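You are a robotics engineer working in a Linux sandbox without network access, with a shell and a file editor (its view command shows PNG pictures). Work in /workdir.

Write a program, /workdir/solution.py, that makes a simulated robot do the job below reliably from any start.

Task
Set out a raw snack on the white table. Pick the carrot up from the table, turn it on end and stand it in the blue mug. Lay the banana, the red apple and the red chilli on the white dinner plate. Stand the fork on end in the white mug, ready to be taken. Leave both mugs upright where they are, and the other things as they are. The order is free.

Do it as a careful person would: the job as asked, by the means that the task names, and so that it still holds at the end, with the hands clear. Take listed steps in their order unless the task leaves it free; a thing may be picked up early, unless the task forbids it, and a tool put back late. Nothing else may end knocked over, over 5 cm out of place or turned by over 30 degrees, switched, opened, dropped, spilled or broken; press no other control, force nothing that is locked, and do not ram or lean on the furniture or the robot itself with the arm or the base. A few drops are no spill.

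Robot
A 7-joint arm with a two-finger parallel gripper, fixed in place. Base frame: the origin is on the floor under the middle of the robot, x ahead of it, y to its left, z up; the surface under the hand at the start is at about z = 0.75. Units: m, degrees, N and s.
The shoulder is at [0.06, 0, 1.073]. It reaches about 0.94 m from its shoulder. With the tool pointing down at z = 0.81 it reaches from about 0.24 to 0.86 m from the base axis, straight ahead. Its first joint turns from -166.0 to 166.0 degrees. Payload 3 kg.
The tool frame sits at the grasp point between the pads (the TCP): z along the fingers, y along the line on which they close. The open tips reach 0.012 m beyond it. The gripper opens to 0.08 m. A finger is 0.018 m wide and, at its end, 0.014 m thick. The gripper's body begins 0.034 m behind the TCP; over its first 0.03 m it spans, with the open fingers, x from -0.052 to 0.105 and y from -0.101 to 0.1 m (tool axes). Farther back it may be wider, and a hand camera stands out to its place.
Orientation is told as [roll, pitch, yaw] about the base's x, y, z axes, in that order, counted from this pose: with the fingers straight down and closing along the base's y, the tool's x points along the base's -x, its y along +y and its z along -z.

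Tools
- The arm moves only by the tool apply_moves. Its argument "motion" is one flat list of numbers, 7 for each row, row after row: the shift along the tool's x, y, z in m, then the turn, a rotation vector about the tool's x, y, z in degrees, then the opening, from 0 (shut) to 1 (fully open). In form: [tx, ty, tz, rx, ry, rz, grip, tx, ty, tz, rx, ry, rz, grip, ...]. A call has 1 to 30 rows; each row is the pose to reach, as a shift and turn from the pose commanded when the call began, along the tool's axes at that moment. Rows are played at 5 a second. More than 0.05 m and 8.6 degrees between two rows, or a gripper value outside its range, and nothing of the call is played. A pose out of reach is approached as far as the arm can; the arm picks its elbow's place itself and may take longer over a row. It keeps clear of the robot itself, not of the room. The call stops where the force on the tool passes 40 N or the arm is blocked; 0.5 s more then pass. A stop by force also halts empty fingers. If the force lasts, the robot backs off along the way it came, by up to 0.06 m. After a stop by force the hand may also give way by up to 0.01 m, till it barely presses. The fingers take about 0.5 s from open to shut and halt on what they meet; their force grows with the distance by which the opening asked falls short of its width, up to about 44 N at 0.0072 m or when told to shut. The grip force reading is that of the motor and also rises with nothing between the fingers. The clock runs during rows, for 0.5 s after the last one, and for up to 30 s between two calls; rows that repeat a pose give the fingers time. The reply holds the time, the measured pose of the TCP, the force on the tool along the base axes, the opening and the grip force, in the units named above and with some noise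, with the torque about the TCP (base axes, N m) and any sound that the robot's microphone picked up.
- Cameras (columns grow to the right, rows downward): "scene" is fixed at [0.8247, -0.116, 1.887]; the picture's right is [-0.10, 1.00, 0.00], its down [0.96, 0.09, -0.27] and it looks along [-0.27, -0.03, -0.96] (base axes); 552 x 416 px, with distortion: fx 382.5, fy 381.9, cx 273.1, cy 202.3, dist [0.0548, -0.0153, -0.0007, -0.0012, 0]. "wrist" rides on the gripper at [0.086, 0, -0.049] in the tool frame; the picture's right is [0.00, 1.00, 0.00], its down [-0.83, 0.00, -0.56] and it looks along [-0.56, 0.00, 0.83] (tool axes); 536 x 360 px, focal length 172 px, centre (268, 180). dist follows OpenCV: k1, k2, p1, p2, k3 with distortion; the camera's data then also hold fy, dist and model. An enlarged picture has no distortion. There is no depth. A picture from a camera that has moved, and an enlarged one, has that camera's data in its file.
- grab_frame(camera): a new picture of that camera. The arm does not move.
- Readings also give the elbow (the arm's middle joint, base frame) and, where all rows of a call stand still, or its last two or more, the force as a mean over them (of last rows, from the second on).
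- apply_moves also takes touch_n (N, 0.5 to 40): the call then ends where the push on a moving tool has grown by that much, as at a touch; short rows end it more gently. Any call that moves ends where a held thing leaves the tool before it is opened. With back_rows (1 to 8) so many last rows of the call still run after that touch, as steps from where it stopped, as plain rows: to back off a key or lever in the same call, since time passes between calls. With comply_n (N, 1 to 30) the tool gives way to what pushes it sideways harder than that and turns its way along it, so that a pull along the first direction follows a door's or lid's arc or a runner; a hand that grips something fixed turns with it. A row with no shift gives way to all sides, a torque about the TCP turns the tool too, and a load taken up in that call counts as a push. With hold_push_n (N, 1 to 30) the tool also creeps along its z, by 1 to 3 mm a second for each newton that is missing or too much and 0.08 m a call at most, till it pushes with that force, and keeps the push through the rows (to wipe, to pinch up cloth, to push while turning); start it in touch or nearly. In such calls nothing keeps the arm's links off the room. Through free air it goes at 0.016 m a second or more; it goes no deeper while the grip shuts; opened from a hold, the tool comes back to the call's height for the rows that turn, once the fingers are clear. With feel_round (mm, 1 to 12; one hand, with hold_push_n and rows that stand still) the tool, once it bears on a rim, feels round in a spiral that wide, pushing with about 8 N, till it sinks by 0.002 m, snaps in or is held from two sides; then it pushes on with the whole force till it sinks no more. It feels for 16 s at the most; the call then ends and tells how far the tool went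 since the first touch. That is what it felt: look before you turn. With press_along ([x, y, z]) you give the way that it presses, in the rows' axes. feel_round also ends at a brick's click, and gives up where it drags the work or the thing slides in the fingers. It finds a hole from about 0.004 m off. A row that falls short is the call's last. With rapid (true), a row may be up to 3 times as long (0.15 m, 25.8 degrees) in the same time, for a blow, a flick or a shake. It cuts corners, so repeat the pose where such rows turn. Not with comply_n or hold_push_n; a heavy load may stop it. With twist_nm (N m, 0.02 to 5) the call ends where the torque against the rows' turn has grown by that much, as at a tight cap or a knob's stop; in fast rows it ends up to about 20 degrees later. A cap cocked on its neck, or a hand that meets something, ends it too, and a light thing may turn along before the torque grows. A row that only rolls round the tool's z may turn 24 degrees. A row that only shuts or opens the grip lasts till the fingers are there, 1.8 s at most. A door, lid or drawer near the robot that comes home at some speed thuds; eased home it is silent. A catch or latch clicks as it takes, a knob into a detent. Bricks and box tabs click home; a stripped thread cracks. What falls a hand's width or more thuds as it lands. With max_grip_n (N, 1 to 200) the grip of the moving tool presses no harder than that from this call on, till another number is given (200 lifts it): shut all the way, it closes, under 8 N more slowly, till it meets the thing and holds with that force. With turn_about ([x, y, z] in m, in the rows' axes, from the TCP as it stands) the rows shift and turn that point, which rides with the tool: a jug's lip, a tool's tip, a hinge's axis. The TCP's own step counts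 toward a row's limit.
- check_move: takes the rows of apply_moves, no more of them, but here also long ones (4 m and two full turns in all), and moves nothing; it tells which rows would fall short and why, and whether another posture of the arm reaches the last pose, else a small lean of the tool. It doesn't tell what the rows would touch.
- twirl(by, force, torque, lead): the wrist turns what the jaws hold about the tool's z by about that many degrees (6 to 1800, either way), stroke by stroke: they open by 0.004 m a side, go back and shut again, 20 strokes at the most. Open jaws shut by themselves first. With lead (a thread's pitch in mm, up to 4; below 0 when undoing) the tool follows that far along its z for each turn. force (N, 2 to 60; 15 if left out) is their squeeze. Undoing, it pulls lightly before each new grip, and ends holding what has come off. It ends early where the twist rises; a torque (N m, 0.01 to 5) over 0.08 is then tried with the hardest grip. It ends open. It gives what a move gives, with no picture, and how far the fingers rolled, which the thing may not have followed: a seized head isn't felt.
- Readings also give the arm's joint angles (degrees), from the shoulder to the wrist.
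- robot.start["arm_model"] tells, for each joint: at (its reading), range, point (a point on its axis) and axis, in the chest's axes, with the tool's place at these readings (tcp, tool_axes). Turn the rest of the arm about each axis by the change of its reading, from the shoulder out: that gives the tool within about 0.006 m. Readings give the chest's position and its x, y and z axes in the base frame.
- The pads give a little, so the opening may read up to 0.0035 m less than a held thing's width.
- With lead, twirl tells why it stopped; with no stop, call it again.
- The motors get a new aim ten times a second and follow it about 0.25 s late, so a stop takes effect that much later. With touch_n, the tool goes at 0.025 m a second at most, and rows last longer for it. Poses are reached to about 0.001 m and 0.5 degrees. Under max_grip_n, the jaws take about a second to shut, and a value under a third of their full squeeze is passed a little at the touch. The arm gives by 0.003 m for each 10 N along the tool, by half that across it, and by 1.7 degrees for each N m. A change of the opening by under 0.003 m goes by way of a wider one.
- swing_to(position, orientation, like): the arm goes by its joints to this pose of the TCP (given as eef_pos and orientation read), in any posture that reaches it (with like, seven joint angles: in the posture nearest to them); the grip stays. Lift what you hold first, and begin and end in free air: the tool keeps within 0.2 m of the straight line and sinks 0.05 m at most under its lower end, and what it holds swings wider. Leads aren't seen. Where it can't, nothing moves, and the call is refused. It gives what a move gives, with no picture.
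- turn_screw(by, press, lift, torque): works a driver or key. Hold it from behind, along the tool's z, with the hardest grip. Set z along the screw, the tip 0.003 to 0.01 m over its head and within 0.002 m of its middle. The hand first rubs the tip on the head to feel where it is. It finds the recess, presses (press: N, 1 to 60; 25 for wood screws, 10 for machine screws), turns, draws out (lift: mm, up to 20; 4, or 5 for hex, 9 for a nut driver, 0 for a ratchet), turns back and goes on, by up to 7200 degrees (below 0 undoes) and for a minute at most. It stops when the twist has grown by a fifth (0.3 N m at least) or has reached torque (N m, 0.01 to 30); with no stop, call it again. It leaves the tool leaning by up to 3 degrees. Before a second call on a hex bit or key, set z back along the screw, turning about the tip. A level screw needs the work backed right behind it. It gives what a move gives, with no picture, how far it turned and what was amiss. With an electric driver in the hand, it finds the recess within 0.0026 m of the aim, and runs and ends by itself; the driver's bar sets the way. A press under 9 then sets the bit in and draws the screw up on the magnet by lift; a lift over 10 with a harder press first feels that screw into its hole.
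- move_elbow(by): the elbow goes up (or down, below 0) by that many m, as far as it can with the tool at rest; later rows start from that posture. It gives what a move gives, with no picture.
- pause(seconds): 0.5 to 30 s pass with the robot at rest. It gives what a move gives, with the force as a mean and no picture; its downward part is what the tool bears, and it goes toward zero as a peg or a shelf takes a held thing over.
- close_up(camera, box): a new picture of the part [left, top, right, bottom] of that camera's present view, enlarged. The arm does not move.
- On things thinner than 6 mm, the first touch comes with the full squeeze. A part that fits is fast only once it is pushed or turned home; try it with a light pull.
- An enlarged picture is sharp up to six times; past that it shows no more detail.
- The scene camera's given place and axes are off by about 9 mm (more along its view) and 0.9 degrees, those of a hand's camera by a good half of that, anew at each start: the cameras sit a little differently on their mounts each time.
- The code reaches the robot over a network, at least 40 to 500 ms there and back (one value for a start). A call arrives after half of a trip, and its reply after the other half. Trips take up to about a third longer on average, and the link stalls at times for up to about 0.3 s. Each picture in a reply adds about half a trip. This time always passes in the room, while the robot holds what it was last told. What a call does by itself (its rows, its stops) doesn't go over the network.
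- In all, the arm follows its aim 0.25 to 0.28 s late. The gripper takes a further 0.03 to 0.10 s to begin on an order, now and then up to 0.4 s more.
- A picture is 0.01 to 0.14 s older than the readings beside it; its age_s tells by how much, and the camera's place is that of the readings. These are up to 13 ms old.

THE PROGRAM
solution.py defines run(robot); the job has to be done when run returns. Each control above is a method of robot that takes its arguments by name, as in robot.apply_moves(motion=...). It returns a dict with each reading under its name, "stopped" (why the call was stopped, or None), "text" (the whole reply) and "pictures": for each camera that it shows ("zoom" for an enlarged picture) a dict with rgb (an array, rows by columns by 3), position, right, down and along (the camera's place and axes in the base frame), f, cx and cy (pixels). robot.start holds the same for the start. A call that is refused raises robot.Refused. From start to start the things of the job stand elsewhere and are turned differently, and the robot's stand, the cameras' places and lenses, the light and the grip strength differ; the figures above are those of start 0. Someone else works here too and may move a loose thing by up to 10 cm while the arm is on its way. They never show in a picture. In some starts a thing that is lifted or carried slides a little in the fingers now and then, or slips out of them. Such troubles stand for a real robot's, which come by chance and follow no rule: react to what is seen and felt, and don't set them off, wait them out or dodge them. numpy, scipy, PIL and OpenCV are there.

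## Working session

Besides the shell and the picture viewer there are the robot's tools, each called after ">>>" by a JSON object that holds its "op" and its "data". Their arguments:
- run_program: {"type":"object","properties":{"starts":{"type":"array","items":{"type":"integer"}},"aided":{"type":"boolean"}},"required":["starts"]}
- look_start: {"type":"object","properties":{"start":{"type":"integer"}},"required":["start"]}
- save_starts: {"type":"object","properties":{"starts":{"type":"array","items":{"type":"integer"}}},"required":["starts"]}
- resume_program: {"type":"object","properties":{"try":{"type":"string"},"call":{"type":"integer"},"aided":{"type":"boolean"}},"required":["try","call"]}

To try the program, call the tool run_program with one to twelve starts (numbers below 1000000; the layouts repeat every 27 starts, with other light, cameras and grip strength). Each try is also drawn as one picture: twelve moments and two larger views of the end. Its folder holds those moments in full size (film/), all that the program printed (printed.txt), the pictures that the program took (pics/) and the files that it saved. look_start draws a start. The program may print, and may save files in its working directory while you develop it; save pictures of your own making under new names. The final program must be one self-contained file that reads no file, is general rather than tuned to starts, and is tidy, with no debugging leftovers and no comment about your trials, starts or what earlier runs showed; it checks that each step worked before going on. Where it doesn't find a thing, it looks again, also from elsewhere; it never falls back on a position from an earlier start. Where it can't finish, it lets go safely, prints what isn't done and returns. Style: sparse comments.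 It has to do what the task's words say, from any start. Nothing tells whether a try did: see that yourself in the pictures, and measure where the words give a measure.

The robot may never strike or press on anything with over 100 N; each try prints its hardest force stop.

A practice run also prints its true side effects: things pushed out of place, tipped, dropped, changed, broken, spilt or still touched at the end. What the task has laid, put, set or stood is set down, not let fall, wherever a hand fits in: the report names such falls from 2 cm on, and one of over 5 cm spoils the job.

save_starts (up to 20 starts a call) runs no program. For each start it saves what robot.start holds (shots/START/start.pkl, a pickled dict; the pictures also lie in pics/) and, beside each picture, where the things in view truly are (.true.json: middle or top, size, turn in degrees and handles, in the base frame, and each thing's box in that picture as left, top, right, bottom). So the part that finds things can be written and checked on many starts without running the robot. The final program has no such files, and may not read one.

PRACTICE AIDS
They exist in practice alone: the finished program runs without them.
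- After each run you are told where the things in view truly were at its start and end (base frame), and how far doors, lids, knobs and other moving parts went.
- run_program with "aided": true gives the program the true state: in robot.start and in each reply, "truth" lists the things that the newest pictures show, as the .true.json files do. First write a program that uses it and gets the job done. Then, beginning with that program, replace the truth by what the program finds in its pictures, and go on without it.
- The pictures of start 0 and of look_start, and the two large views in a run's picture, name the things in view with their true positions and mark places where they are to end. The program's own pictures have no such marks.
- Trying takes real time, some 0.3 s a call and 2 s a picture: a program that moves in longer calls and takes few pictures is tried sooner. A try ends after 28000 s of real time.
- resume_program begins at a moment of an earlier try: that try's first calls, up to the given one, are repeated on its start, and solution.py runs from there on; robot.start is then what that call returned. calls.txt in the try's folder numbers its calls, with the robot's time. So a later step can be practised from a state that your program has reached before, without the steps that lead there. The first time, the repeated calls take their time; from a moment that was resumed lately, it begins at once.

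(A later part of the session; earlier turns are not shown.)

```bash
cd /workdir; for s in 1 3 9 15; do echo == $s; cat runs/009_start$s/dbg.txt; done
```

```text
== 1
[11] t=17 cpu=16.8 survey ([1.4, -0.6, -1.5, -0.3, -8.4, -0.0], [])
[18] t=41 cpu=3.0 study ('white mug', [0.441, -0.353, 0.845], [], [])
[24] t=52 cpu=3.4 study ('blue mug', [0.488, -0.037, 0.845], [], [])
[30] t=63 cpu=2.0 study ('plate', [0.286, 0.183, 0.775], [], [])
[36] t=72 cpu=2.2 study ('banana', [0.697, 0.09, 0.766], [], [])
[36] t=72 cpu=1.2 plan ('banana', '', 'g', 1.4, [0.67, 0.08, 0.766], 'tilt', 14, -14, 'open', 0.056, 'end', 5.6, [0.329, 0.232, 0.785], 14, [47, -10, -10, 160, 19, 36, -124])
[39] t=81 cpu=0.1 drift (True, [-4.1, 2.1, -0.2])
[43] t=93 cpu=0.2 pick ('banana', 'w', 0.0262, 0.034)
[46] t=100 cpu=0.5 goal_stays (True, [(0.37, 2), (0.2, 62), (0.17, 57)], ('held', [-21.0, -28.0, -6.0], 'tilt', None, 'model', 1.0, None, 0.878))
[47] t=100 cpu=0.7 carry (0.0247, ('held', [-21.0, -28.0, -6.0], 'tilt', None, 'model', 1.0, None, 0.878))
[49] t=110 cpu=0.0 lower (0.0014, 0.0243, False)
[59] t=124 cpu=2.7 study ('plate', [0.286, 0.183, 0.775], [], ['banana'])
[65] t=135 cpu=2.3 study ('chilli', [0.805, 0.188, 0.757], [], ['banana'])
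[65] t=135 cpu=1.8 plan ('chilli', '', 'g', 1.8, [0.801, 0.18, 0.766], 'tilt', 21, 21, 'open', 0.036, 'end', 5.4, [0.323, 0.138, 0.773], 21, [26, -10, 3, 160, -6, 50, -10])
[68] t=146 cpu=0.1 drift (True, [0.9, -0.2, 0.2])
[72] t=159 cpu=0.2 pick ('chilli', 'w', 0.0169, 0.014)
[75] t=166 cpu=0.4 goal_stays (True, [(0.53, 1), (0.23, 52), (0.21, 51)], ('held', [-4.0, -7.0, -6.0], 'tilt', 1, 'model', 1.0, [0.865, 0.884], 0.866))
[76] t=166 cpu=0.5 carry (0.0169, ('held', [-4.0, -7.0, -6.0], 'tilt', 1, 'model', 1.0, [0.865, 0.884], 0.866))
[78] t=174 cpu=0.0 lower (0.01, 0.0169, False)
[88] t=187 cpu=1.9 study ('plate', [0.286, 0.183, 0.775], [], ['chilli'])
[94] t=197 cpu=2.3 study ('apple', [0.773, -0.216, 0.783], [], ['chilli'])
[94] t=197 cpu=1.4 plan ('apple', '', 'g', 0.5, [0.773, -0.215, 0.788], 'tilt', 20, 20, 'open', 0.08, 'end', 1.8, [0.293, 0.181, 0.799], 20, [38, -16, 2, 161, -6, 54, -14])
[97] t=205 cpu=0.1 drift (True, [-2.2, -0.5, -0.8])
[101] t=216 cpu=0.3 pick ('apple', 'w', 0.0728, 0.075)
[104] t=223 cpu=0.5 goal_stays (True, [(0.48, 0), (0.21, 56), (0.17, 51)], ('held', [-0.0, 0.0, 0.0], 'tilt', 0, 'model', 0.0, [0.87, 0.936], 0.866))
[105] t=223 cpu=0.6 carry (0.0728, ('held', [-0.0, 0.0, 0.0], 'tilt', 0, 'model', 0.0, [0.87, 0.936], 0.866))
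[107] t=232 cpu=0.0 lower (-0.0044, 0.0729, True)
[117] t=245 cpu=3.2 study ('plate', [0.286, 0.183, 0.775], [], ['apple'])
[123] t=255 cpu=3.1 study ('blue mug', [0.488, -0.037, 0.845], [], ['apple'])
[129] t=266 cpu=2.5 study ('carrot', [0.361, -0.124, 0.763], [], ['apple'])
[129] t=266 cpu=2.8 plan ('carrot', '', 'g', 0.5, [0.376, -0.112, 0.768], 'tilt', 21, 21, 'open', 0.052, 'end', 1.6, [0.495, -0.013, 0.876], 47, [-15, -8, -1, 145, 56, 60, -128])
[132] t=276 cpu=0.2 drift (True, [-1.9, 0.1, -0.6])
[136] t=288 cpu=0.3 pick ('carrot', 'w', 0.0288, 0.03)
[138] t=292 cpu=0.4 goal_stays (True, [(0.87, 2), (0.57, 202), (0.38, 93)], ('held', [9.0, -1.0, -9.0], 'tilt', 68, 'model', 68.0, [0.861, 1.028], 0.87))
[140] t=295 cpu=0.6 carry (0.0288, ('held', [9.0, -1.0, -9.0], 'tilt', 68, 'model', 68.0, [0.862, 1.029], 0.871))
[142] t=303 cpu=0.0 lower (0.0054, 0.0288, True)
[153] t=317 cpu=2.8 study ('blue mug', [0.489, -0.036, 0.845], ['blue mug'], ['carrot'])
[159] t=327 cpu=2.4 study ('white mug', [0.441, -0.353, 0.845], ['blue mug'], ['carrot'])
[165] t=338 cpu=6.5 study ('fork', [0.234, -0.259, 0.758], ['blue mug'], ['carrot'])
[165] t=338 cpu=1.7 plan ('fork', '', 'g', 1.1, [0.223, -0.334, 0.766], 'tilt', 14, 179986, 'open', 0.031, 'end', 2.2, [0.412, -0.361, 0.891], 65, [-28, 24, -1, 103, -40, 104, -34])
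[168] t=352 cpu=0.3 drift (True, [4.8, 0.3, -1.2])
[172] t=363 cpu=0.4 pick ('fork', 'w', 0.008, 0.009)
[174] t=368 cpu=0.6 goal_stays (True, [(0.81, 178), (0.7, 157), (0.67, 1)], ('held', [-2.0, 0.0, 2.0], 'tilt', 79, 'model', 74.0, [0.867, 1.062], 0.861))
[176] t=371 cpu=0.8 carry (0.0081, ('held', [-1.0, 0.0, 2.0], 'tilt', 79, 'model', 74.0, [0.867, 1.063], 0.862))
[178] t=380 cpu=0.0 lower (-0.0029, 0.008, True)
[189] t=393 cpu=2.7 study ('white mug', [0.441, -0.353, 0.845], ['blue mug', 'white mug'], ['fork'])
[195] t=405 cpu=2.8 study ('plate', [0.286, 0.183, 0.775], ['blue mug', 'white mug'], ['fork'])
[201] t=415 cpu=3.2 study ('blue mug', [0.488, -0.036, 0.845], ['blue mug', 'white mug'], ['fork'])
[207] t=426 cpu=3.3 study ('white mug', [0.442, -0.353, 0.845], ['blue mug', 'white mug'], ['fork'])
The snack is set out.
== 3
[10] t=18 cpu=18.3 survey ([-0.0, -3.8, 1.3, 3.8, 9.2, -7.0], [])
[16] t=43 cpu=3.8 study ('white mug', [0.648, -0.166, 0.845], [], [])
[22] t=54 cpu=3.6 study ('blue mug', [0.605, 0.014, 0.845], [], [])
[28] t=67 cpu=2.4 study ('plate', [0.371, 0.303, 0.775], [], [])
[34] t=77 cpu=2.5 study ('banana', [0.746, 0.14, 0.766], [], [])
[34] t=77 cpu=1.6 plan ('banana', '', 'g', 1.5, [0.72, 0.13, 0.766], 'tilt', 7, -7, 'open', 0.057, 'end', 4.6, [0.42, 0.261, 0.785], 7, [36, 0, 0, 152, 6, 21, -24])
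[37] t=88 cpu=0.1 drift (True, [-4.0, 2.2, -0.8])
[41] t=101 cpu=0.2 pick ('banana', 'w', 0.0261, 0.035)
[43] t=104 cpu=0.4 goal_stays (True, [(0.45, 1), (0.17, 54), (0.16, 46)], ('held', [-22.0, -27.0, -9.0], 'tilt', None, 'model', 0.0, None, 0.878))
[44] t=104 cpu=0.6 carry (0.0248, ('held', [-22.0, -27.0, -9.0], 'tilt', None, 'model', 0.0, None, 0.878))
[46] t=114 cpu=0.0 lower (0.0008, 0.0248, False)
[56] t=128 cpu=2.4 study ('plate', [0.371, 0.303, 0.775], [], ['banana'])
[62] t=139 cpu=2.1 study ('chilli', [0.835, 0.39, 0.757], [], ['banana'])
[62] t=139 cpu=1.0 plan ('chilli', '', 'g', 4.4, [0.828, 0.377, 0.766], 'tilt', 21, 180021, 'open', 0.036, 'end', 8.1, [0.316, 0.303, 0.773], 21, [51, 1, 3, 146, -20, 48, -30])
[65] t=146 cpu=0.1 drift (True, [1.8, -0.2, 0.6])
[69] t=159 cpu=0.2 pick ('chilli', 'w', 0.0163, 0.014)
[71] t=165 cpu=0.6 goal_stays (True, [(0.55, 1), (0.24, 50), (0.15, 101)], ('held', [10.0, 7.0, 0.0], 'tilt', 2, 'model', 1.0, [0.864, 0.885], 0.866))
[72] t=165 cpu=0.7 carry (0.0163, ('held', [10.0, 7.0, 0.0], 'tilt', 2, 'model', 1.0, [0.864, 0.885], 0.866))
[74] t=174 cpu=0.0 lower (0.0087, 0.0163, False)
[84] t=188 cpu=3.0 study ('plate', [0.371, 0.303, 0.775], [], ['chilli'])
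[90] t=199 cpu=2.3 study ('apple', [0.697, -0.325, 0.783], [], ['chilli'])
[90] t=199 cpu=0.8 plan ('apple', '', 'g', 0.0, [0.697, -0.325, 0.788], 'tilt', 0, 0, 'open', 0.08, 'end', 0.6, [0.371, 0.303, 0.799], 0, [44, -2, 0, 149, 0, 33, -120])
[93] t=207 cpu=0.1 drift (True, [-4.3, -0.3, 0.0])
[97] t=218 cpu=0.2 pick ('apple', 'w', 0.0731, 0.075)
[100] t=226 cpu=0.4 goal_stays (True, [(0.46, 0), (0.24, 44), (0.23, 47)], ('held', [1.0, -0.0, 4.0], 'tilt', 8, 'model', 0.0, [0.862, 0.938], 0.866))
[101] t=226 cpu=0.7 carry (0.0716, ('held', [1.0, -0.0, 4.0], 'tilt', 8, 'model', 0.0, [0.862, 0.938], 0.866))
[103] t=236 cpu=0.0 lower (0.0019, 0.0716, True)
[113] t=250 cpu=3.1 study ('plate', [0.371, 0.303, 0.775], [], ['apple'])
[119] t=261 cpu=3.6 study ('blue mug', [0.605, 0.013, 0.845], [], ['apple'])
[125] t=272 cpu=2.9 study ('carrot', [0.425, 0.013, 0.763], [], ['apple'])
[125] t=272 cpu=2.9 plan ('carrot', '', 'g', 0.3, [0.432, -0.004, 0.768], 'tilt', 14, 179986, 'open', 0.053, 'end', 1.3, [0.599, -0.01, 0.875], 53, [14, 19, -1, 110, -44, 85, -43])
[128] t=282 cpu=0.2 drift (True, [3.9, 0.1, -0.2])
[132] t=294 cpu=0.3 pick ('carrot', 'w', 0.0285, 0.031)
[134] t=299 cpu=0.4 goal_stays (True, [(0.85, 183), (0.82, 2), (0.55, 102)], ('held', [-6.0, 1.0, -11.0], 'tilt', 67, 'model', 67.0, [0.862, 1.029], 0.87))
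[136] t=302 cpu=0.5 carry (0.0285, ('held', [-7.0, 1.0, -11.0], 'tilt', 67, 'model', 67.0, [0.861, 1.028], 0.87))
[138] t=310 cpu=0.0 lower (0.0045, 0.0285, True)
[149] t=323 cpu=3.1 study ('blue mug', [0.605, 0.013, 0.845], ['blue mug'], ['carrot'])
[155] t=335 cpu=3.3 study ('white mug', [0.648, -0.166, 0.845], ['blue mug'], ['carrot'])
[161] t=346 cpu=4.5 study ('fork', [0.33, -0.242, 0.758], ['blue mug'], ['carrot'])
[161] t=346 cpu=2.0 plan ('fork', '', 'g', 1.1, [0.348, -0.316, 0.766], 'tilt', 14, 179986, 'open', 0.031, 'end', 2.8, [0.633, -0.14, 0.891], 65, [-27, 48, 1, 63, 35, 122, 37])
[164] t=358 cpu=0.3 drift (True, [4.8, -1.0, -1.2])
[168] t=370 cpu=0.4 pick ('fork', 'w', 0.0083, 0.009)
   [169] t=373.8 STOP /carry/goal_stays/glide stopped in row 11: the held thing left the tool; the command p=[0.4277, -0.3369, 0.9068] w=0.0 F=[-0.7, 0.4, -1.3]
   [169] t=373.8 SOUND ['heard: thud']
fork: it slipped out of the fingers
[179] t=387 cpu=3.9 study ('white mug', [0.648, -0.166, 0.845], ['blue mug'], ['carrot'])
[185] t=399 cpu=5.7 study ('fork', [0.391, -0.258, 0.758], ['blue mug'], ['carrot'])
[191] t=412 cpu=5.0 study ('fork', [0.391, -0.257, 0.758], ['blue mug'], ['carrot'])
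[191] t=412 cpu=1.7 plan ('fork', '', 'g', 1.1, [0.365, -0.329, 0.766], 'tilt', 14, 179986, 'open', 0.031, 'end', 2.7, [0.633, -0.14, 0.891], 65, [-27, 48, 1, 63, 35, 122, 37])
[194] t=423 cpu=0.3 drift (True, [2.9, -0.4, -0.7])
[198] t=435 cpu=0.4 pick ('fork', 'w', 0.0082, 0.009)
[201] t=443 cpu=1.0 goal_stays (True, [(0.78, 184), (0.74, 1), (0.55, 114)], ('held', [-2.0, 1.0, 5.0], 'tilt', 82, 'model', 74.0, [0.865, 1.061], 0.862))
[203] t=446 cpu=1.2 carry (0.0082, ('held', [-1.0, 0.0, 5.0], 'tilt', 82, 'model', 74.0, [0.865, 1.061], 0.861))
[205] t=455 cpu=0.0 lower (-0.0006, 0.0082, True)
[216] t=470 cpu=4.0 study ('white mug', [0.649, -0.166, 0.845], ['blue mug', 'white mug'], ['fork'])
[222] t=482 cpu=2.9 study ('plate', [0.37, 0.303, 0.775], ['blue mug', 'white mug'], ['fork'])
[228] t=492 cpu=3.1 study ('blue mug', [0.604, 0.014, 0.845], ['blue mug', 'white mug'], ['fork'])
[234] t=503 cpu=3.4 study ('white mug', [0.648, -0.166, 0.845], ['blue mug', 'white mug'], ['fork'])
The snack is set out.
== 9
[11] t=15 cpu=15.2 survey ([-4.6, 0.2, 1.2, -0.5, 1.2, -3.7], [])
[18] t=36 cpu=3.8 study ('white mug', [0.581, 0.171, 0.845], [], [])
[24] t=44 cpu=3.6 study ('blue mug', [0.62, 0.275, 0.845], [], [])
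[30] t=54 cpu=3.4 study ('plate', [0.358, 0.604, 0.775], [], [])
[36] t=64 cpu=2.5 study ('banana', [0.747, 0.491, 0.766], [], [])
[36] t=64 cpu=1.6 plan ('banana', '', 'g', 2.1, [0.719, 0.481, 0.766], 'tilt', 21, 180021, 'open', 0.055, 'end', 5.3, [0.407, 0.561, 0.786], 21, [49, 26, 8, 117, -15, 15, -164])
[39] t=71 cpu=0.1 drift (True, [0.1, 0.8, 0.2])
[43] t=81 cpu=0.3 pick ('banana', 'w', 0.0273, 0.033)
[45] t=85 cpu=0.4 goal_stays (True, [(0.45, 1), (0.14, 75), (0.14, 60)], ('held', [22.0, 27.0, -3.0], 'tilt', None, 'model', 0.0, None, 0.88))
[46] t=85 cpu=0.5 carry (0.0268, ('held', [24.0, 27.0, -2.0], 'tilt', None, 'model', 0.0, None, 0.88))
[48] t=93 cpu=0.0 lower (0.0012, 0.0257, False)
[58] t=104 cpu=3.4 study ('plate', [0.358, 0.604, 0.775], [], ['banana'])
[64] t=112 cpu=3.0 study ('chilli', [0.568, 0.617, 0.757], [], ['banana'])
[64] t=112 cpu=1.6 plan ('chilli', '', 'g', 1.3, [0.572, 0.611, 0.766], 'tilt', 14, -14, 'open', 0.037, 'end', 4.0, [0.305, 0.597, 0.784], 14, [67, 25, 0, 116, 6, 24, -18])
[67] t=121 cpu=0.1 drift (True, [0.8, -0.3, -0.4])
[71] t=132 cpu=0.3 pick ('chilli', 'w', 0.017, 0.015)
[73] t=135 cpu=0.3 goal_stays (True, [(0.44, 1), (0.2, 46), (0.14, 76)], ('held', [-7.0, -9.0, -3.0], 'tilt', 1, 'model', 1.0, [0.876, 0.896], 0.877))
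[74] t=135 cpu=0.4 carry (0.017, ('held', [-7.0, -9.0, -3.0], 'tilt', 1, 'model', 1.0, [0.876, 0.896], 0.877))
[76] t=143 cpu=0.0 lower (-0.0033, 0.0169, False)
[86] t=155 cpu=2.5 study ('plate', [0.358, 0.604, 0.775], [], ['chilli'])
[92] t=164 cpu=2.8 study ('apple', [0.597, 0.066, 0.783], [], ['chilli'])
[92] t=164 cpu=1.2 plan ('apple', '', 'g', 0.0, [0.597, 0.066, 0.788], 'tilt', 0, 0, 'open', 0.08, 'end', 0.6, [0.358, 0.604, 0.799], 0, [63, 32, 0, 97, 0, 50, -108])
[95] t=171 cpu=0.1 drift (True, [-3.8, 0.3, 0.0])
[99] t=181 cpu=0.3 pick ('apple', 'w', 0.0734, 0.075)
[101] t=186 cpu=0.3 goal_stays (True, [(0.43, 1), (0.24, 45), (0.22, 52)], ('held', [0.0, -0.0, 0.0], 'tilt', 0, 'model', 0.0, [0.871, 0.937], 0.867))
[102] t=186 cpu=0.5 carry (0.0734, ('held', [1.0, -1.0, 0.0], 'tilt', 0, 'model', 0.0, [0.871, 0.937], 0.867))
[104] t=195 cpu=0.0 lower (-0.0047, 0.0734, True)
[114] t=205 cpu=2.6 study ('plate', [0.358, 0.604, 0.775], [], ['apple'])
[120] t=212 cpu=3.6 study ('blue mug', [0.62, 0.275, 0.845], [], ['apple'])
[126] t=222 cpu=2.4 study ('carrot', [0.338, 0.346, 0.763], [], ['apple'])
[126] t=222 cpu=3.5 plan ('carrot', '', 'g', 0.5, [0.321, 0.343, 0.768], 'tilt', 14, 14, 'open', 0.052, 'end', 1.4, [0.602, 0.292, 0.875], 53, [13, 32, 1, 90, 43, 90, -133])
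[129] t=230 cpu=0.1 drift (True, [-1.7, -0.2, -0.6])
[133] t=240 cpu=0.3 pick ('carrot', 'w', 0.029, 0.03)
[135] t=245 cpu=0.5 goal_stays (True, [(0.87, 2), (0.46, 141), (0.37, 152)], ('held', [7.0, -1.0, -9.0], 'tilt', 67, 'model', 68.0, [0.86, 1.028], 0.87))
[137] t=248 cpu=0.7 carry (0.029, ('held', [8.0, -1.0, -10.0], 'tilt', 68, 'model', 68.0, [0.86, 1.028], 0.87))
[139] t=255 cpu=0.0 lower (0.0061, 0.029, True)
[150] t=267 cpu=3.7 study ('blue mug', [0.62, 0.275, 0.845], ['blue mug'], ['carrot'])
[156] t=276 cpu=2.8 study ('white mug', [0.58, 0.171, 0.845], ['blue mug'], ['carrot'])
[162] t=285 cpu=5.7 study ('fork', [0.385, 0.19, 0.758], ['blue mug'], ['carrot'])
[162] t=285 cpu=1.9 plan ('fork', '', 'g', 2.0, [0.331, 0.235, 0.767], 'tilt', 28, 28, 'open', 0.03, 'end', 8.6, [0.585, 0.189, 0.888], 57, [8, 4, 0, 133, 81, 50, -127])
[165] t=296 cpu=0.3 drift (True, [-0.9, -0.5, -0.5])
[169] t=306 cpu=0.5 pick ('fork', 'w', 0.0079, 0.008)
   [170] t=308.1 STOP /carry/goal_stays/glide stopped in row 8: the held thing left the tool; the commande p=[0.4137, 0.197, 0.9264] w=0.0 F=[1.2, -3.2, -0.5]
   [170] t=308.1 SOUND ['heard: thud']
fork: it slipped out of the fingers
[180] t=318 cpu=3.4 study ('white mug', [0.581, 0.171, 0.845], ['blue mug'], ['carrot'])
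[186] t=327 cpu=7.0 study ('fork', [0.398, 0.181, 0.758], ['blue mug'], ['carrot'])
[186] t=327 cpu=1.9 plan ('fork', '', 'g', 1.9, [0.347, 0.23, 0.767], 'tilt', 28, 28, 'open', 0.03, 'end', 8.3, [0.586, 0.189, 0.888], 57, [8, 4, 0, 133, 81, 50, -127])
[189] t=339 cpu=0.3 drift (True, [0.9, -0.2, 0.5])
[193] t=349 cpu=0.5 pick ('fork', 'w', 0.0078, 0.008)
[195] t=354 cpu=0.7 goal_stays (True, [(0.89, 3), (0.63, 108), (0.42, 74)], ('held', [-0.0, 0.0, 2.0], 'tilt', 85, 'model', 80.0, [0.868, 1.065], 0.86))
[197] t=358 cpu=0.9 carry (0.0078, ('held', [-0.0, 1.0, 2.0], 'tilt', 85, 'model', 80.0, [0.869, 1.065], 0.861))
[199] t=366 cpu=0.0 lower (-0.0048, 0.0078, True)
[210] t=379 cpu=3.0 study ('white mug', [0.58, 0.171, 0.845], ['blue mug', 'white mug'], ['fork'])
[216] t=388 cpu=2.9 study ('plate', [0.358, 0.604, 0.775], ['blue mug', 'white mug'], ['fork'])
[222] t=398 cpu=3.7 study ('blue mug', [0.62, 0.275, 0.845], ['blue mug', 'white mug'], ['fork'])
[228] t=408 cpu=3.5 study ('white mug', [0.58, 0.171, 0.845], ['blue mug', 'white mug'], ['fork'])
The snack is set out.
== 15
[10] t=17 cpu=15.3 survey ([4.3, -4.5, 7.6, 0.3, 7.3, 4.1], ['white mug'])
[12] t=35 cpu=0.3 scene 
[18] t=44 cpu=3.0 study ('white mug', [0.596, -0.244, 0.845], [], [])
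[24] t=54 cpu=2.9 study ('blue mug', [0.541, 0.172, 0.845], [], [])
[30] t=64 cpu=2.5 study ('plate', [0.377, 0.468, 0.775], [], [])
[36] t=73 cpu=2.3 study ('banana', [0.747, 0.24, 0.767], [], [])
[36] t=73 cpu=1.5 plan ('banana', '', 'g', 1.4, [0.719, 0.23, 0.765], 'tilt', 7, -7, 'open', 0.055, 'end', 4.5, [0.426, 0.425, 0.784], 7, [49, 14, 0, 130, 1, 27, -5])
[39] t=81 cpu=0.2 drift (True, [-3.6, 2.5, -1.0])
[43] t=91 cpu=0.3 pick ('banana', 'w', 0.0263, 0.033)
[45] t=95 cpu=0.3 goal_stays (True, [(0.42, 2), (0.17, 48), (0.15, 101)], ('held', [-22.0, -27.0, -10.0], 'tilt', None, 'model', 0.0, None, 0.88))
[46] t=95 cpu=0.4 carry (0.0246, ('held', [-22.0, -27.0, -9.0], 'tilt', None, 'model', 0.0, None, 0.88))
[48] t=103 cpu=0.0 lower (0.0006, 0.0237, False)
[58] t=116 cpu=2.2 study ('plate', [0.377, 0.468, 0.775], [], ['banana'])
[64] t=126 cpu=2.2 study ('chilli', [0.905, 0.26, 0.757], [], ['banana'])
[64] t=126 cpu=1.1 plan ('chilli', '', 'g', 14.3, [0.865, 0.271, 0.767], 'tilt', 42, 180042, 'open', 0.033, 'end', 17.5, [0.298, 0.498, 0.785], 42, [72, 16, 0, 128, -65, 45, -51])
[67] t=137 cpu=0.2 drift (True, [-0.1, 0.3, -0.2])
[71] t=147 cpu=0.3 pick ('chilli', 'w', 0.011, 0.011)
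[73] t=153 cpu=0.4 goal_stays (True, [(0.49, 1), (0.23, 48), (0.19, 298)], ('held', [10.0, -1.0, 2.0], 'tilt', 2, 'model', 1.0, [0.876, 0.897], 0.878))
[74] t=153 cpu=0.5 carry (0.011, ('held', [9.0, -1.0, 3.0], 'tilt', 2, 'model', 1.0, [0.876, 0.897], 0.878))
[76] t=162 cpu=0.0 lower (0.0011, 0.011, False)
[86] t=173 cpu=2.3 study ('plate', [0.378, 0.468, 0.775], [], ['chilli'])
[92] t=183 cpu=2.5 study ('apple', [0.634, -0.058, 0.783], [], ['chilli'])
[92] t=183 cpu=1.0 plan ('apple', '', 'g', 0.0, [0.634, -0.058, 0.788], 'tilt', 0, 0, 'open', 0.08, 'end', 0.6, [0.378, 0.468, 0.799], 0, [55, 15, 0, 123, 0, 40, -109])
[95] t=190 cpu=0.1 drift (True, [-4.2, 0.3, 0.0])
[99] t=200 cpu=0.2 pick ('apple', 'w', 0.0732, 0.075)
[101] t=206 cpu=0.4 goal_stays (True, [(0.43, 1), (0.22, 45), (0.22, 51)], ('held', [-0.0, -0.0, 1.0], 'tilt', 0, 'model', 0.0, [0.871, 0.937], 0.867))
[102] t=206 cpu=0.6 carry (0.0732, ('held', [-0.0, -0.0, 1.0], 'tilt', 0, 'model', 0.0, [0.871, 0.937], 0.867))
[104] t=216 cpu=0.0 lower (-0.0042, 0.0732, True)
[114] t=229 cpu=3.3 study ('plate', [0.377, 0.468, 0.775], [], ['apple'])
[120] t=238 cpu=3.0 study ('blue mug', [0.541, 0.172, 0.845], [], ['apple'])
[126] t=249 cpu=2.4 study ('carrot', [0.345, 0.196, 0.763], [], ['apple'])
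[126] t=249 cpu=3.0 plan ('carrot', '', 'g', 1.0, [0.33, 0.208, 0.769], 'tilt', 15, 14, 'open', 0.053, 'end', 1.8, [0.525, 0.189, 0.876], 54, [6, 19, 1, 109, 35, 93, -141])
[129] t=258 cpu=0.1 drift (True, [-4.0, 0.1, -0.9])
[133] t=269 cpu=0.3 pick ('carrot', 'w', 0.0288, 0.031)
[135] t=273 cpu=0.5 goal_stays (True, [(0.88, 3), (0.46, 293), (0.37, 95)], ('held', [3.0, 1.0, -11.0], 'tilt', 68, 'model', 68.0, [0.863, 1.031], 0.868))
[137] t=276 cpu=0.7 carry (0.0283, ('held', [3.0, 1.0, -11.0], 'tilt', 68, 'model', 68.0, [0.864, 1.031], 0.87))
[139] t=284 cpu=0.0 lower (0.0022, 0.0283, True)
[150] t=296 cpu=0.4 study ('blue mug', None, ['blue mug'], ['carrot'])
[152] t=302 cpu=0.3 scene 
[154] t=310 cpu=0.2 scene 
[160] t=319 cpu=2.6 study ('blue mug', [0.54, 0.171, 0.845], ['blue mug'], ['carrot'])
[166] t=327 cpu=0.4 study ('blue mug', None, ['blue mug'], ['carrot'])
[172] t=335 cpu=0.3 study ('blue mug', None, ['blue mug'], ['carrot'])
[178] t=343 cpu=2.9 study ('blue mug', [0.54, 0.173, 0.845], ['blue mug'], ['carrot'])
[184] t=352 cpu=0.4 study ('blue mug', None, ['blue mug'], ['carrot'])
[190] t=359 cpu=3.3 study ('blue mug', [0.541, 0.174, 0.845], ['blue mug'], ['carrot'])
[196] t=368 cpu=0.5 study ('blue mug', None, ['blue mug'], ['carrot'])
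[202] t=374 cpu=0.4 study ('blue mug', None, ['blue mug'], ['carrot'])
[208] t=384 cpu=0.2 study ('blue mug', None, ['blue mug'], ['carrot'])
[214] t=391 cpu=0.3 study ('blue mug', None, ['blue mug'], ['carrot'])
[220] t=400 cpu=0.3 study ('blue mug', None, ['blue mug'], ['carrot'])
[226] t=408 cpu=0.3 study ('blue mug', None, ['blue mug'], ['carrot'])
[232] t=415 cpu=0.3 study ('blue mug', None, ['blue mug'], ['carrot'])
carrot: the blue mug is nowhere to be seen
[238] t=421 cpu=3.5 study ('white mug', [0.595, -0.244, 0.845], ['blue mug'], ['carrot'])
[244] t=431 cpu=6.3 study ('fork', [0.456, -0.063, 0.758], ['blue mug'], ['carrot'])
[244] t=431 cpu=1.9 plan ('fork', '', 'g', 1.3, [0.419, -0.129, 0.766], 'tilt', 14, 179986, 'open', 0.031, 'end', 2.1, [0.574, -0.265, 0.891], 65, [-9, 31, -1, 94, -48, 99, -43])
[247] t=443 cpu=0.3 drift (True, [3.9, -0.3, -1.0])
fork: the fingers did not get hold of it
[260] t=465 cpu=2.6 study ('white mug', [0.595, -0.244, 0.845], ['blue mug'], ['carrot'])
[266] t=476 cpu=6.6 study ('fork', [0.432, -0.0, 0.758], ['blue mug'], ['carrot'])
[266] t=476 cpu=1.8 plan ('fork', '', 'g', 1.8, [0.399, -0.069, 0.766], 'tilt', 14, 179986, 'open', 0.031, 'end', 2.7, [0.574, -0.265, 0.891], 65, [-9, 31, -1, 94, -48, 99, -43])
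[269] t=488 cpu=0.3 drift (True, [0.1, 1.9, -0.0])
[273] t=498 cpu=0.4 pick ('fork', 'w', 0.0081, 0.009)
[275] t=503 cpu=0.5 goal_stays (True, [(0.84, 140), (0.69, 1), (0.26, 178)], ('held', [-0.0, 0.0, 1.0], 'tilt', 79, 'model', 74.0, [0.867, 1.063], 0.861))
[277] t=506 cpu=0.7 carry (0.008, ('held', [5.0, -0.0, 2.0], 'tilt', 80, 'model', 74.0, [0.873, 1.069], 0.862))
[279] t=515 cpu=0.0 lower (-0.0077, 0.008, True)
[290] t=528 cpu=3.6 study ('white mug', [0.596, -0.243, 0.845], ['blue mug', 'white mug'], ['fork'])
[296] t=538 cpu=3.1 study ('plate', [0.377, 0.468, 0.775], ['blue mug', 'white mug'], ['fork'])
[302] t=547 cpu=0.4 study ('blue mug', None, ['blue mug', 'white mug'], ['fork'])
[304] t=552 cpu=0.2 scene 
[306] t=561 cpu=0.2 scene 
[312] t=569 cpu=3.2 study ('blue mug', [0.54, 0.171, 0.845], ['blue mug', 'white mug'], ['fork'])
[318] t=578 cpu=0.4 study ('blue mug', None, ['blue mug', 'white mug'], ['fork'])
[324] t=584 cpu=2.8 study ('blue mug', [0.542, 0.172, 0.845], ['white mug'], ['fork'])
[330] t=594 cpu=0.4 study ('blue mug', None, ['white mug'], ['fork'])
[336] t=602 cpu=3.3 study ('blue mug', [0.54, 0.173, 0.845], ['blue mug', 'white mug'], ['fork'])
[342] t=611 cpu=0.4 study ('blue mug', None, ['blue mug', 'white mug'], ['fork'])
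[348] t=619 cpu=3.3 study ('blue mug', [0.541, 0.174, 0.845], ['blue mug', 'white mug'], ['fork'])
[354] t=628 cpu=0.4 study ('blue mug', None, ['blue mug', 'white mug'], ['fork'])
[360] t=634 cpu=0.4 study ('blue mug', None, ['blue mug', 'white mug'], ['fork'])
[366] t=643 cpu=0.3 study ('blue mug', None, ['blue mug', 'white mug'], ['fork'])
[372] t=651 cpu=0.4 study ('blue mug', None, ['blue mug', 'white mug'], ['fork'])
[378] t=660 cpu=0.3 study ('blue mug', None, ['blue mug', 'white mug'], ['fork'])
[384] t=668 cpu=0.2 study ('blue mug', None, ['blue mug', 'white mug'], ['fork'])
[390] t=675 cpu=0.3 study ('blue mug', None, ['blue mug', 'white mug'], ['fork'])
carrot: the blue mug is nowhere to be seen
[396] t=681 cpu=3.1 study ('white mug', [0.595, -0.243, 0.845], ['blue mug', 'white mug'], ['fork'])
The snack is set out.
```

```bash
cd /workdir && python3 dev/lg.py calls 9:3 164 172; python3 dev/lg.py truth 9:3 fork 164 165 166 167 168 169 170 171; python3 dev/lg.py calls 9:9 165 172; python3 dev/lg.py truth 9:9 fork 165 166 167 168 169 170 171;  python3 dev/lg.py calls 9:15 244 256;  python3 dev/lg.py truth 9:15 fork 244 245 246 247 248 249 250 251 252 253 254 255; python3 dev/lg.py pics 9:15 146 148 150 156 158 160
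```

```text
164 grab_ /pick/drift 0       
165 apply /pick/grip 1 360.7 [0.3477, -0.3148, 0.8772] 0.0309 0.1 [0.0, -0.4, -0.2] [-0.05, 0.01, 0.01] 
166 apply /pick 13 366.2 [0.3483, -0.3151, 0.766] 0.0309 0.1 [1.4, 0.5, 0.1] [0.03, 0.01, 0.02] 
167 apply /pick/grip 1 367.6 [0.3483, -0.315, 0.766] 0.0083 43.9 [-1.2, 0.3, -0.2] [-0.03, 0.02, -0.01] 
168 apply /pick/line 7 369.9 [0.3476, -0.3157, 0.8759] 0.0083 43.9 [0.1, -0.5, -0.3] [-0.02, 0.0, -0.04] 
169 apply /carry/goal_stays/glide 17 373.8 [0.4277, -0.3369, 0.9068] 0.0 33.8 [-0.7, 0.4, -1.3] [0.02, 0.0, 0.0] stopped in row 11: the held thing left the tool; t
170 apply /let_go/release/grip 1 375.1 [0.4275, -0.3378, 0.9076] 0.0161 0.1 [0.4, 0.0, 1.1] [-0.01, 0.01, -0.01] 
171 apply /let_go/release 2 376.4 [0.4275, -0.3378, 0.9076] 0.0161 0.0 [-0.1, -0.1, -0.3] [0.03, 0.01, 0.01] 
172 apply /let_go/release/grip 1 377.9 [0.4275, -0.3378, 0.9075] 0.08 0.0 [0.1, 0.5, -0.2] [0.0, 0.0, 0.05] 
164 {'name': 'fork', 'centre': [0.34, -0.281, 0.761], 'size': [0.195, 0.025, 0.022], 'yaw': 105.0, 'tilt': 0, 'foot_top_z': [0.75, 0.772], 'handles': [[0.347, -0.307, 0.757]]}
165 {'name': 'fork', 'centre': [0.34, -0.281, 0.761], 'size': [0.195, 0.025, 0.022], 'yaw': 105.0, 'tilt': 0, 'foot_top_z': [0.75, 0.772], 'handles': [[0.347, -0.307, 0.757]]}
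166 {'name': 'fork', 'centre': [0.34, -0.281, 0.761], 'size': [0.195, 0.025, 0.022], 'yaw': 105.0, 'tilt': 0, 'foot_top_z': [0.75, 0.772], 'handles': [[0.347, -0.307, 0.757]]}
167 {'name': 'fork', 'centre': [0.339, -0.281, 0.761], 'size': [0.195, 0.025, 0.022], 'yaw': 104.0, 'tilt': 0, 'foot_top_z': [0.75, 0.772], 'handles': [[0.346, -0.308, 0.757]]}
168 {'name': 'fork', 'centre': [0.339, -0.282, 0.871], 'size': [0.195, 0.025, 0.022], 'yaw': 104.0, 'tilt': 0, 'foot_top_z': [0.86, 0.882], 'handles': [[0.345, -0.308, 0.867]]}
169 {'name': 'fork', 'centre': [0.377, -0.293, 0.761], 'size': [0.195, 0.025, 0.022], 'yaw': 71.0, 'tilt': 0, 'foot_top_z': [0.75, 0.772], 'handles': [[0.369, -0.319, 0.757]]}
170 {'name': 'fork', 'centre': [0.377, -0.293, 0.761], 'size': [0.195, 0.025, 0.022], 'yaw': 71.0, 'tilt': 0, 'foot_top_z': [0.75, 0.772], 'handles': [[0.369, -0.319, 0.757]]}
171 {'name': 'fork', 'centre': [0.377, -0.293, 0.761], 'size': [0.195, 0.025, 0.022], 'yaw': 71.0, 'tilt': 0, 'foot_top_z': [0.75, 0.772], 'handles': [[0.369, -0.319, 0.757]]}
165 grab_ /pick/drift 0       
166 apply /pick/grip 1 297.2 [0.3316, 0.2344, 0.8758] 0.03 0.0 [0.9, 0.4, -0.3] [0.0, 0.01, -0.03] 
167 apply /pick 13 302.4 [0.331, 0.2339, 0.7664] 0.03 0.0 [0.0, 0.8, 0.4] [-0.01, 0.04, 0.02] 
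168 apply /pick/grip 1 303.5 [0.331, 0.2339, 0.7664] 0.0079 31.5 [-0.2, 0.5, 0.6] [-0.05, -0.04, -0.03] 
169 apply /pick/line 7 305.5 [0.3312, 0.2349, 0.876] 0.0079 30.7 [0.4, -0.4, -0.6] [-0.04, 0.02, -0.03] 
170 apply /carry/goal_stays/glide 23 308.1 [0.4137, 0.197, 0.9264] 0.0 22.5 [1.2, -3.2, -0.5] [0.24, 0.14, -0.03] stopped in row 8: the held thing left the tool; th
171 apply /let_go/release/grip 1 309.2 [0.4125, 0.1984, 0.9265] 0.0156 0.1 [0.4, 0.2, -0.4] [-0.02, -0.01, 0.02] 
172 apply /let_go/release 2 310.2 [0.4125, 0.1984, 0.9265] 0.0156 0.1 [0.1, 0.1, 0.3] [-0.01, -0.01, 0.02] 
165 {'name': 'fork', 'centre': [0.354, 0.215, 0.761], 'size': [0.195, 0.025, 0.022], 'yaw': -40.0, 'tilt': 0, 'foot_top_z': [0.75, 0.772], 'handles': [[0.333, 0.233, 0.757]]}
166 {'name': 'fork', 'centre': [0.354, 0.215, 0.761], 'size': [0.195, 0.025, 0.022], 'yaw': -40.0, 'tilt': 0, 'foot_top_z': [0.75, 0.772], 'handles': [[0.333, 0.233, 0.757]]}
167 {'name': 'fork', 'centre': [0.354, 0.215, 0.761], 'size': [0.195, 0.025, 0.022], 'yaw': -40.0, 'tilt': 0, 'foot_top_z': [0.75, 0.772], 'handles': [[0.333, 0.233, 0.757]]}
168 {'name': 'fork', 'centre': [0.354, 0.215, 0.761], 'size': [0.195, 0.025, 0.022], 'yaw': -40.0, 'tilt': 0, 'foot_top_z': [0.75, 0.772], 'handles': [[0.333, 0.232, 0.757]]}
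169 {'name': 'fork', 'centre': [0.354, 0.216, 0.871], 'size': [0.195, 0.025, 0.022], 'yaw': -40.0, 'tilt': 0, 'foot_top_z': [0.86, 0.882], 'handles': [[0.333, 0.234, 0.867]]}
170 {'name': 'fork', 'centre': [0.369, 0.208, 0.761], 'size': [0.195, 0.025, 0.022], 'yaw': -44.0, 'tilt': 0, 'foot_top_z': [0.75, 0.772], 'handles': [[0.349, 0.228, 0.757]]}
171 {'name': 'fork', 'centre': [0.369, 0.208, 0.761], 'size': [0.195, 0.025, 0.022], 'yaw': -44.0, 'tilt': 0, 'foot_top_z': [0.75, 0.772], 'handles': [[0.349, 0.228, 0.757]]}
244 close /scan 0       
245 swing /pick/swing 0 441.2 [0.419, -0.1281, 1.0251] 0.0801 0.0 [0.1, -0.4, 0.3] [0.01, 0.01, -0.01] 
246 apply /pick/glide 5 442.9 [0.4176, -0.1295, 0.8763] 0.0801 0.1 [0.6, 0.2, -0.1] [0.04, -0.01, -0.05] 
247 grab_ /pick/drift 0       
248 apply /pick/grip 1 444.8 [0.4177, -0.1295, 0.8764] 0.0306 0.0 [-0.2, -0.7, -0.2] [0.02, 0.03, -0.01] 
249 apply /pick 13 450.2 [0.4187, -0.1283, 0.7659] 0.0306 0.0 [1.0, 0.0, -0.6] [0.0, 0.01, 0.02] 
250 apply /pick/grip 1 451.3 [0.4187, -0.1283, 0.7659] 0.0 17.7 [0.6, 0.0, 0.8] [0.01, -0.02, 0.01] 
251 apply /let_go/release/grip 1 452.5 [0.4187, -0.1283, 0.7659] 0.0163 0.0 [1.0, 0.8, -0.4] [-0.03, 0.03, 0.0] 
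252 apply /let_go/release 10 455.2 [0.4193, -0.1292, 0.8888] 0.0163 0.1 [0.1, -0.5, -0.4] [0.0, 0.0, 0.0] 
253 apply /let_go/release/grip 1 456.5 [0.4194, -0.1292, 0.8888] 0.08 0.1 [0.5, -0.4, 0.4] [-0.01, -0.03, -0.01] 
254 apply /scan/glide 5 458.8 [0.4191, -0.1297, 1.0257] 0.08 0.1 [-0.1, 0.0, 0.3] [0.01, 0.01, -0.01] 
255 swing /scan/swing 0 461.3 [0.5437, -0.1531, 1.062] 0.08 0.1 [-0.7, 0.0, -0.3] [0.01, -0.02, 0.0] 
256 close /scan 0       
244 {'name': 'fork', 'centre': [0.435, -0.097, 0.761], 'size': [0.195, 0.025, 0.022], 'yaw': 61.0, 'tilt': 0, 'foot_top_z': [0.75, 0.772], 'handles': [[0.422, -0.121, 0.757]]}
245 {'name': 'fork', 'centre': [0.435, -0.097, 0.761], 'size': [0.195, 0.025, 0.022], 'yaw': 61.0, 'tilt': 0, 'foot_top_z': [0.75, 0.772], 'handles': [[0.422, -0.121, 0.757]]}
246 {'name': 'fork', 'centre': [0.435, -0.097, 0.761], 'size': [0.195, 0.025, 0.022], 'yaw': 61.0, 'tilt': 0, 'foot_top_z': [0.75, 0.772], 'handles': [[0.422, -0.121, 0.757]]}
247 {'name': 'fork', 'centre': [0.435, -0.097, 0.761], 'size': [0.195, 0.025, 0.022], 'yaw': 61.0, 'tilt': 0, 'foot_top_z': [0.75, 0.772], 'handles': [[0.422, -0.121, 0.757]]}
248 {'name': 'fork', 'centre': [0.435, -0.097, 0.761], 'size': [0.195, 0.025, 0.022], 'yaw': 61.0, 'tilt': 0, 'foot_top_z': [0.75, 0.772], 'handles': [[0.422, -0.121, 0.757]]}
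249 {'name': 'fork', 'centre': [0.413, -0.036, 0.761], 'size': [0.195, 0.025, 0.022], 'yaw': 65.0, 'tilt': 0, 'foot_top_z': [0.75, 0.772], 'handles': [[0.402, -0.061, 0.757]]}
250 {'name': 'fork', 'centre': [0.413, -0.036, 0.761], 'size': [0.195, 0.025, 0.022], 'yaw': 65.0, 'tilt': 0, 'foot_top_z': [0.75, 0.772], 'handles': [[0.402, -0.061, 0.757]]}
251 {'name': 'fork', 'centre': [0.413, -0.036, 0.761], 'size': [0.195, 0.025, 0.022], 'yaw': 65.0, 'tilt': 0, 'foot_top_z': [0.75, 0.772], 'handles': [[0.402, -0.061, 0.757]]}
252 {'name': 'fork', 'centre': [0.413, -0.036, 0.761], 'size': [0.195, 0.025, 0.022], 'yaw': 65.0, 'tilt': 0, 'foot_top_z': [0.75, 0.772], 'handles': [[0.402, -0.061, 0.757]]}
253 {'name': 'fork', 'centre': [0.413, -0.036, 0.761], 'size': [0.195, 0.025, 0.022], 'yaw': 65.0, 'tilt': 0, 'foot_top_z': [0.75, 0.772], 'handles': [[0.402, -0.061, 0.757]]}
254 {'name': 'fork', 'centre': [0.413, -0.036, 0.761], 'size': [0.195, 0.025, 0.022], 'yaw': 65.0, 'tilt': 0, 'foot_top_z': [0.75, 0.772], 'handles': [[0.402, -0.061, 0.757]]}
255 {'name': 'fork', 'centre': [0.413, -0.036, 0.761], 'size': [0.195, 0.025, 0.022], 'yaw': 65.0, 'tilt': 0, 'foot_top_z': [0.75, 0.772], 'handles': [[0.402, -0.061, 0.757]]}
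```

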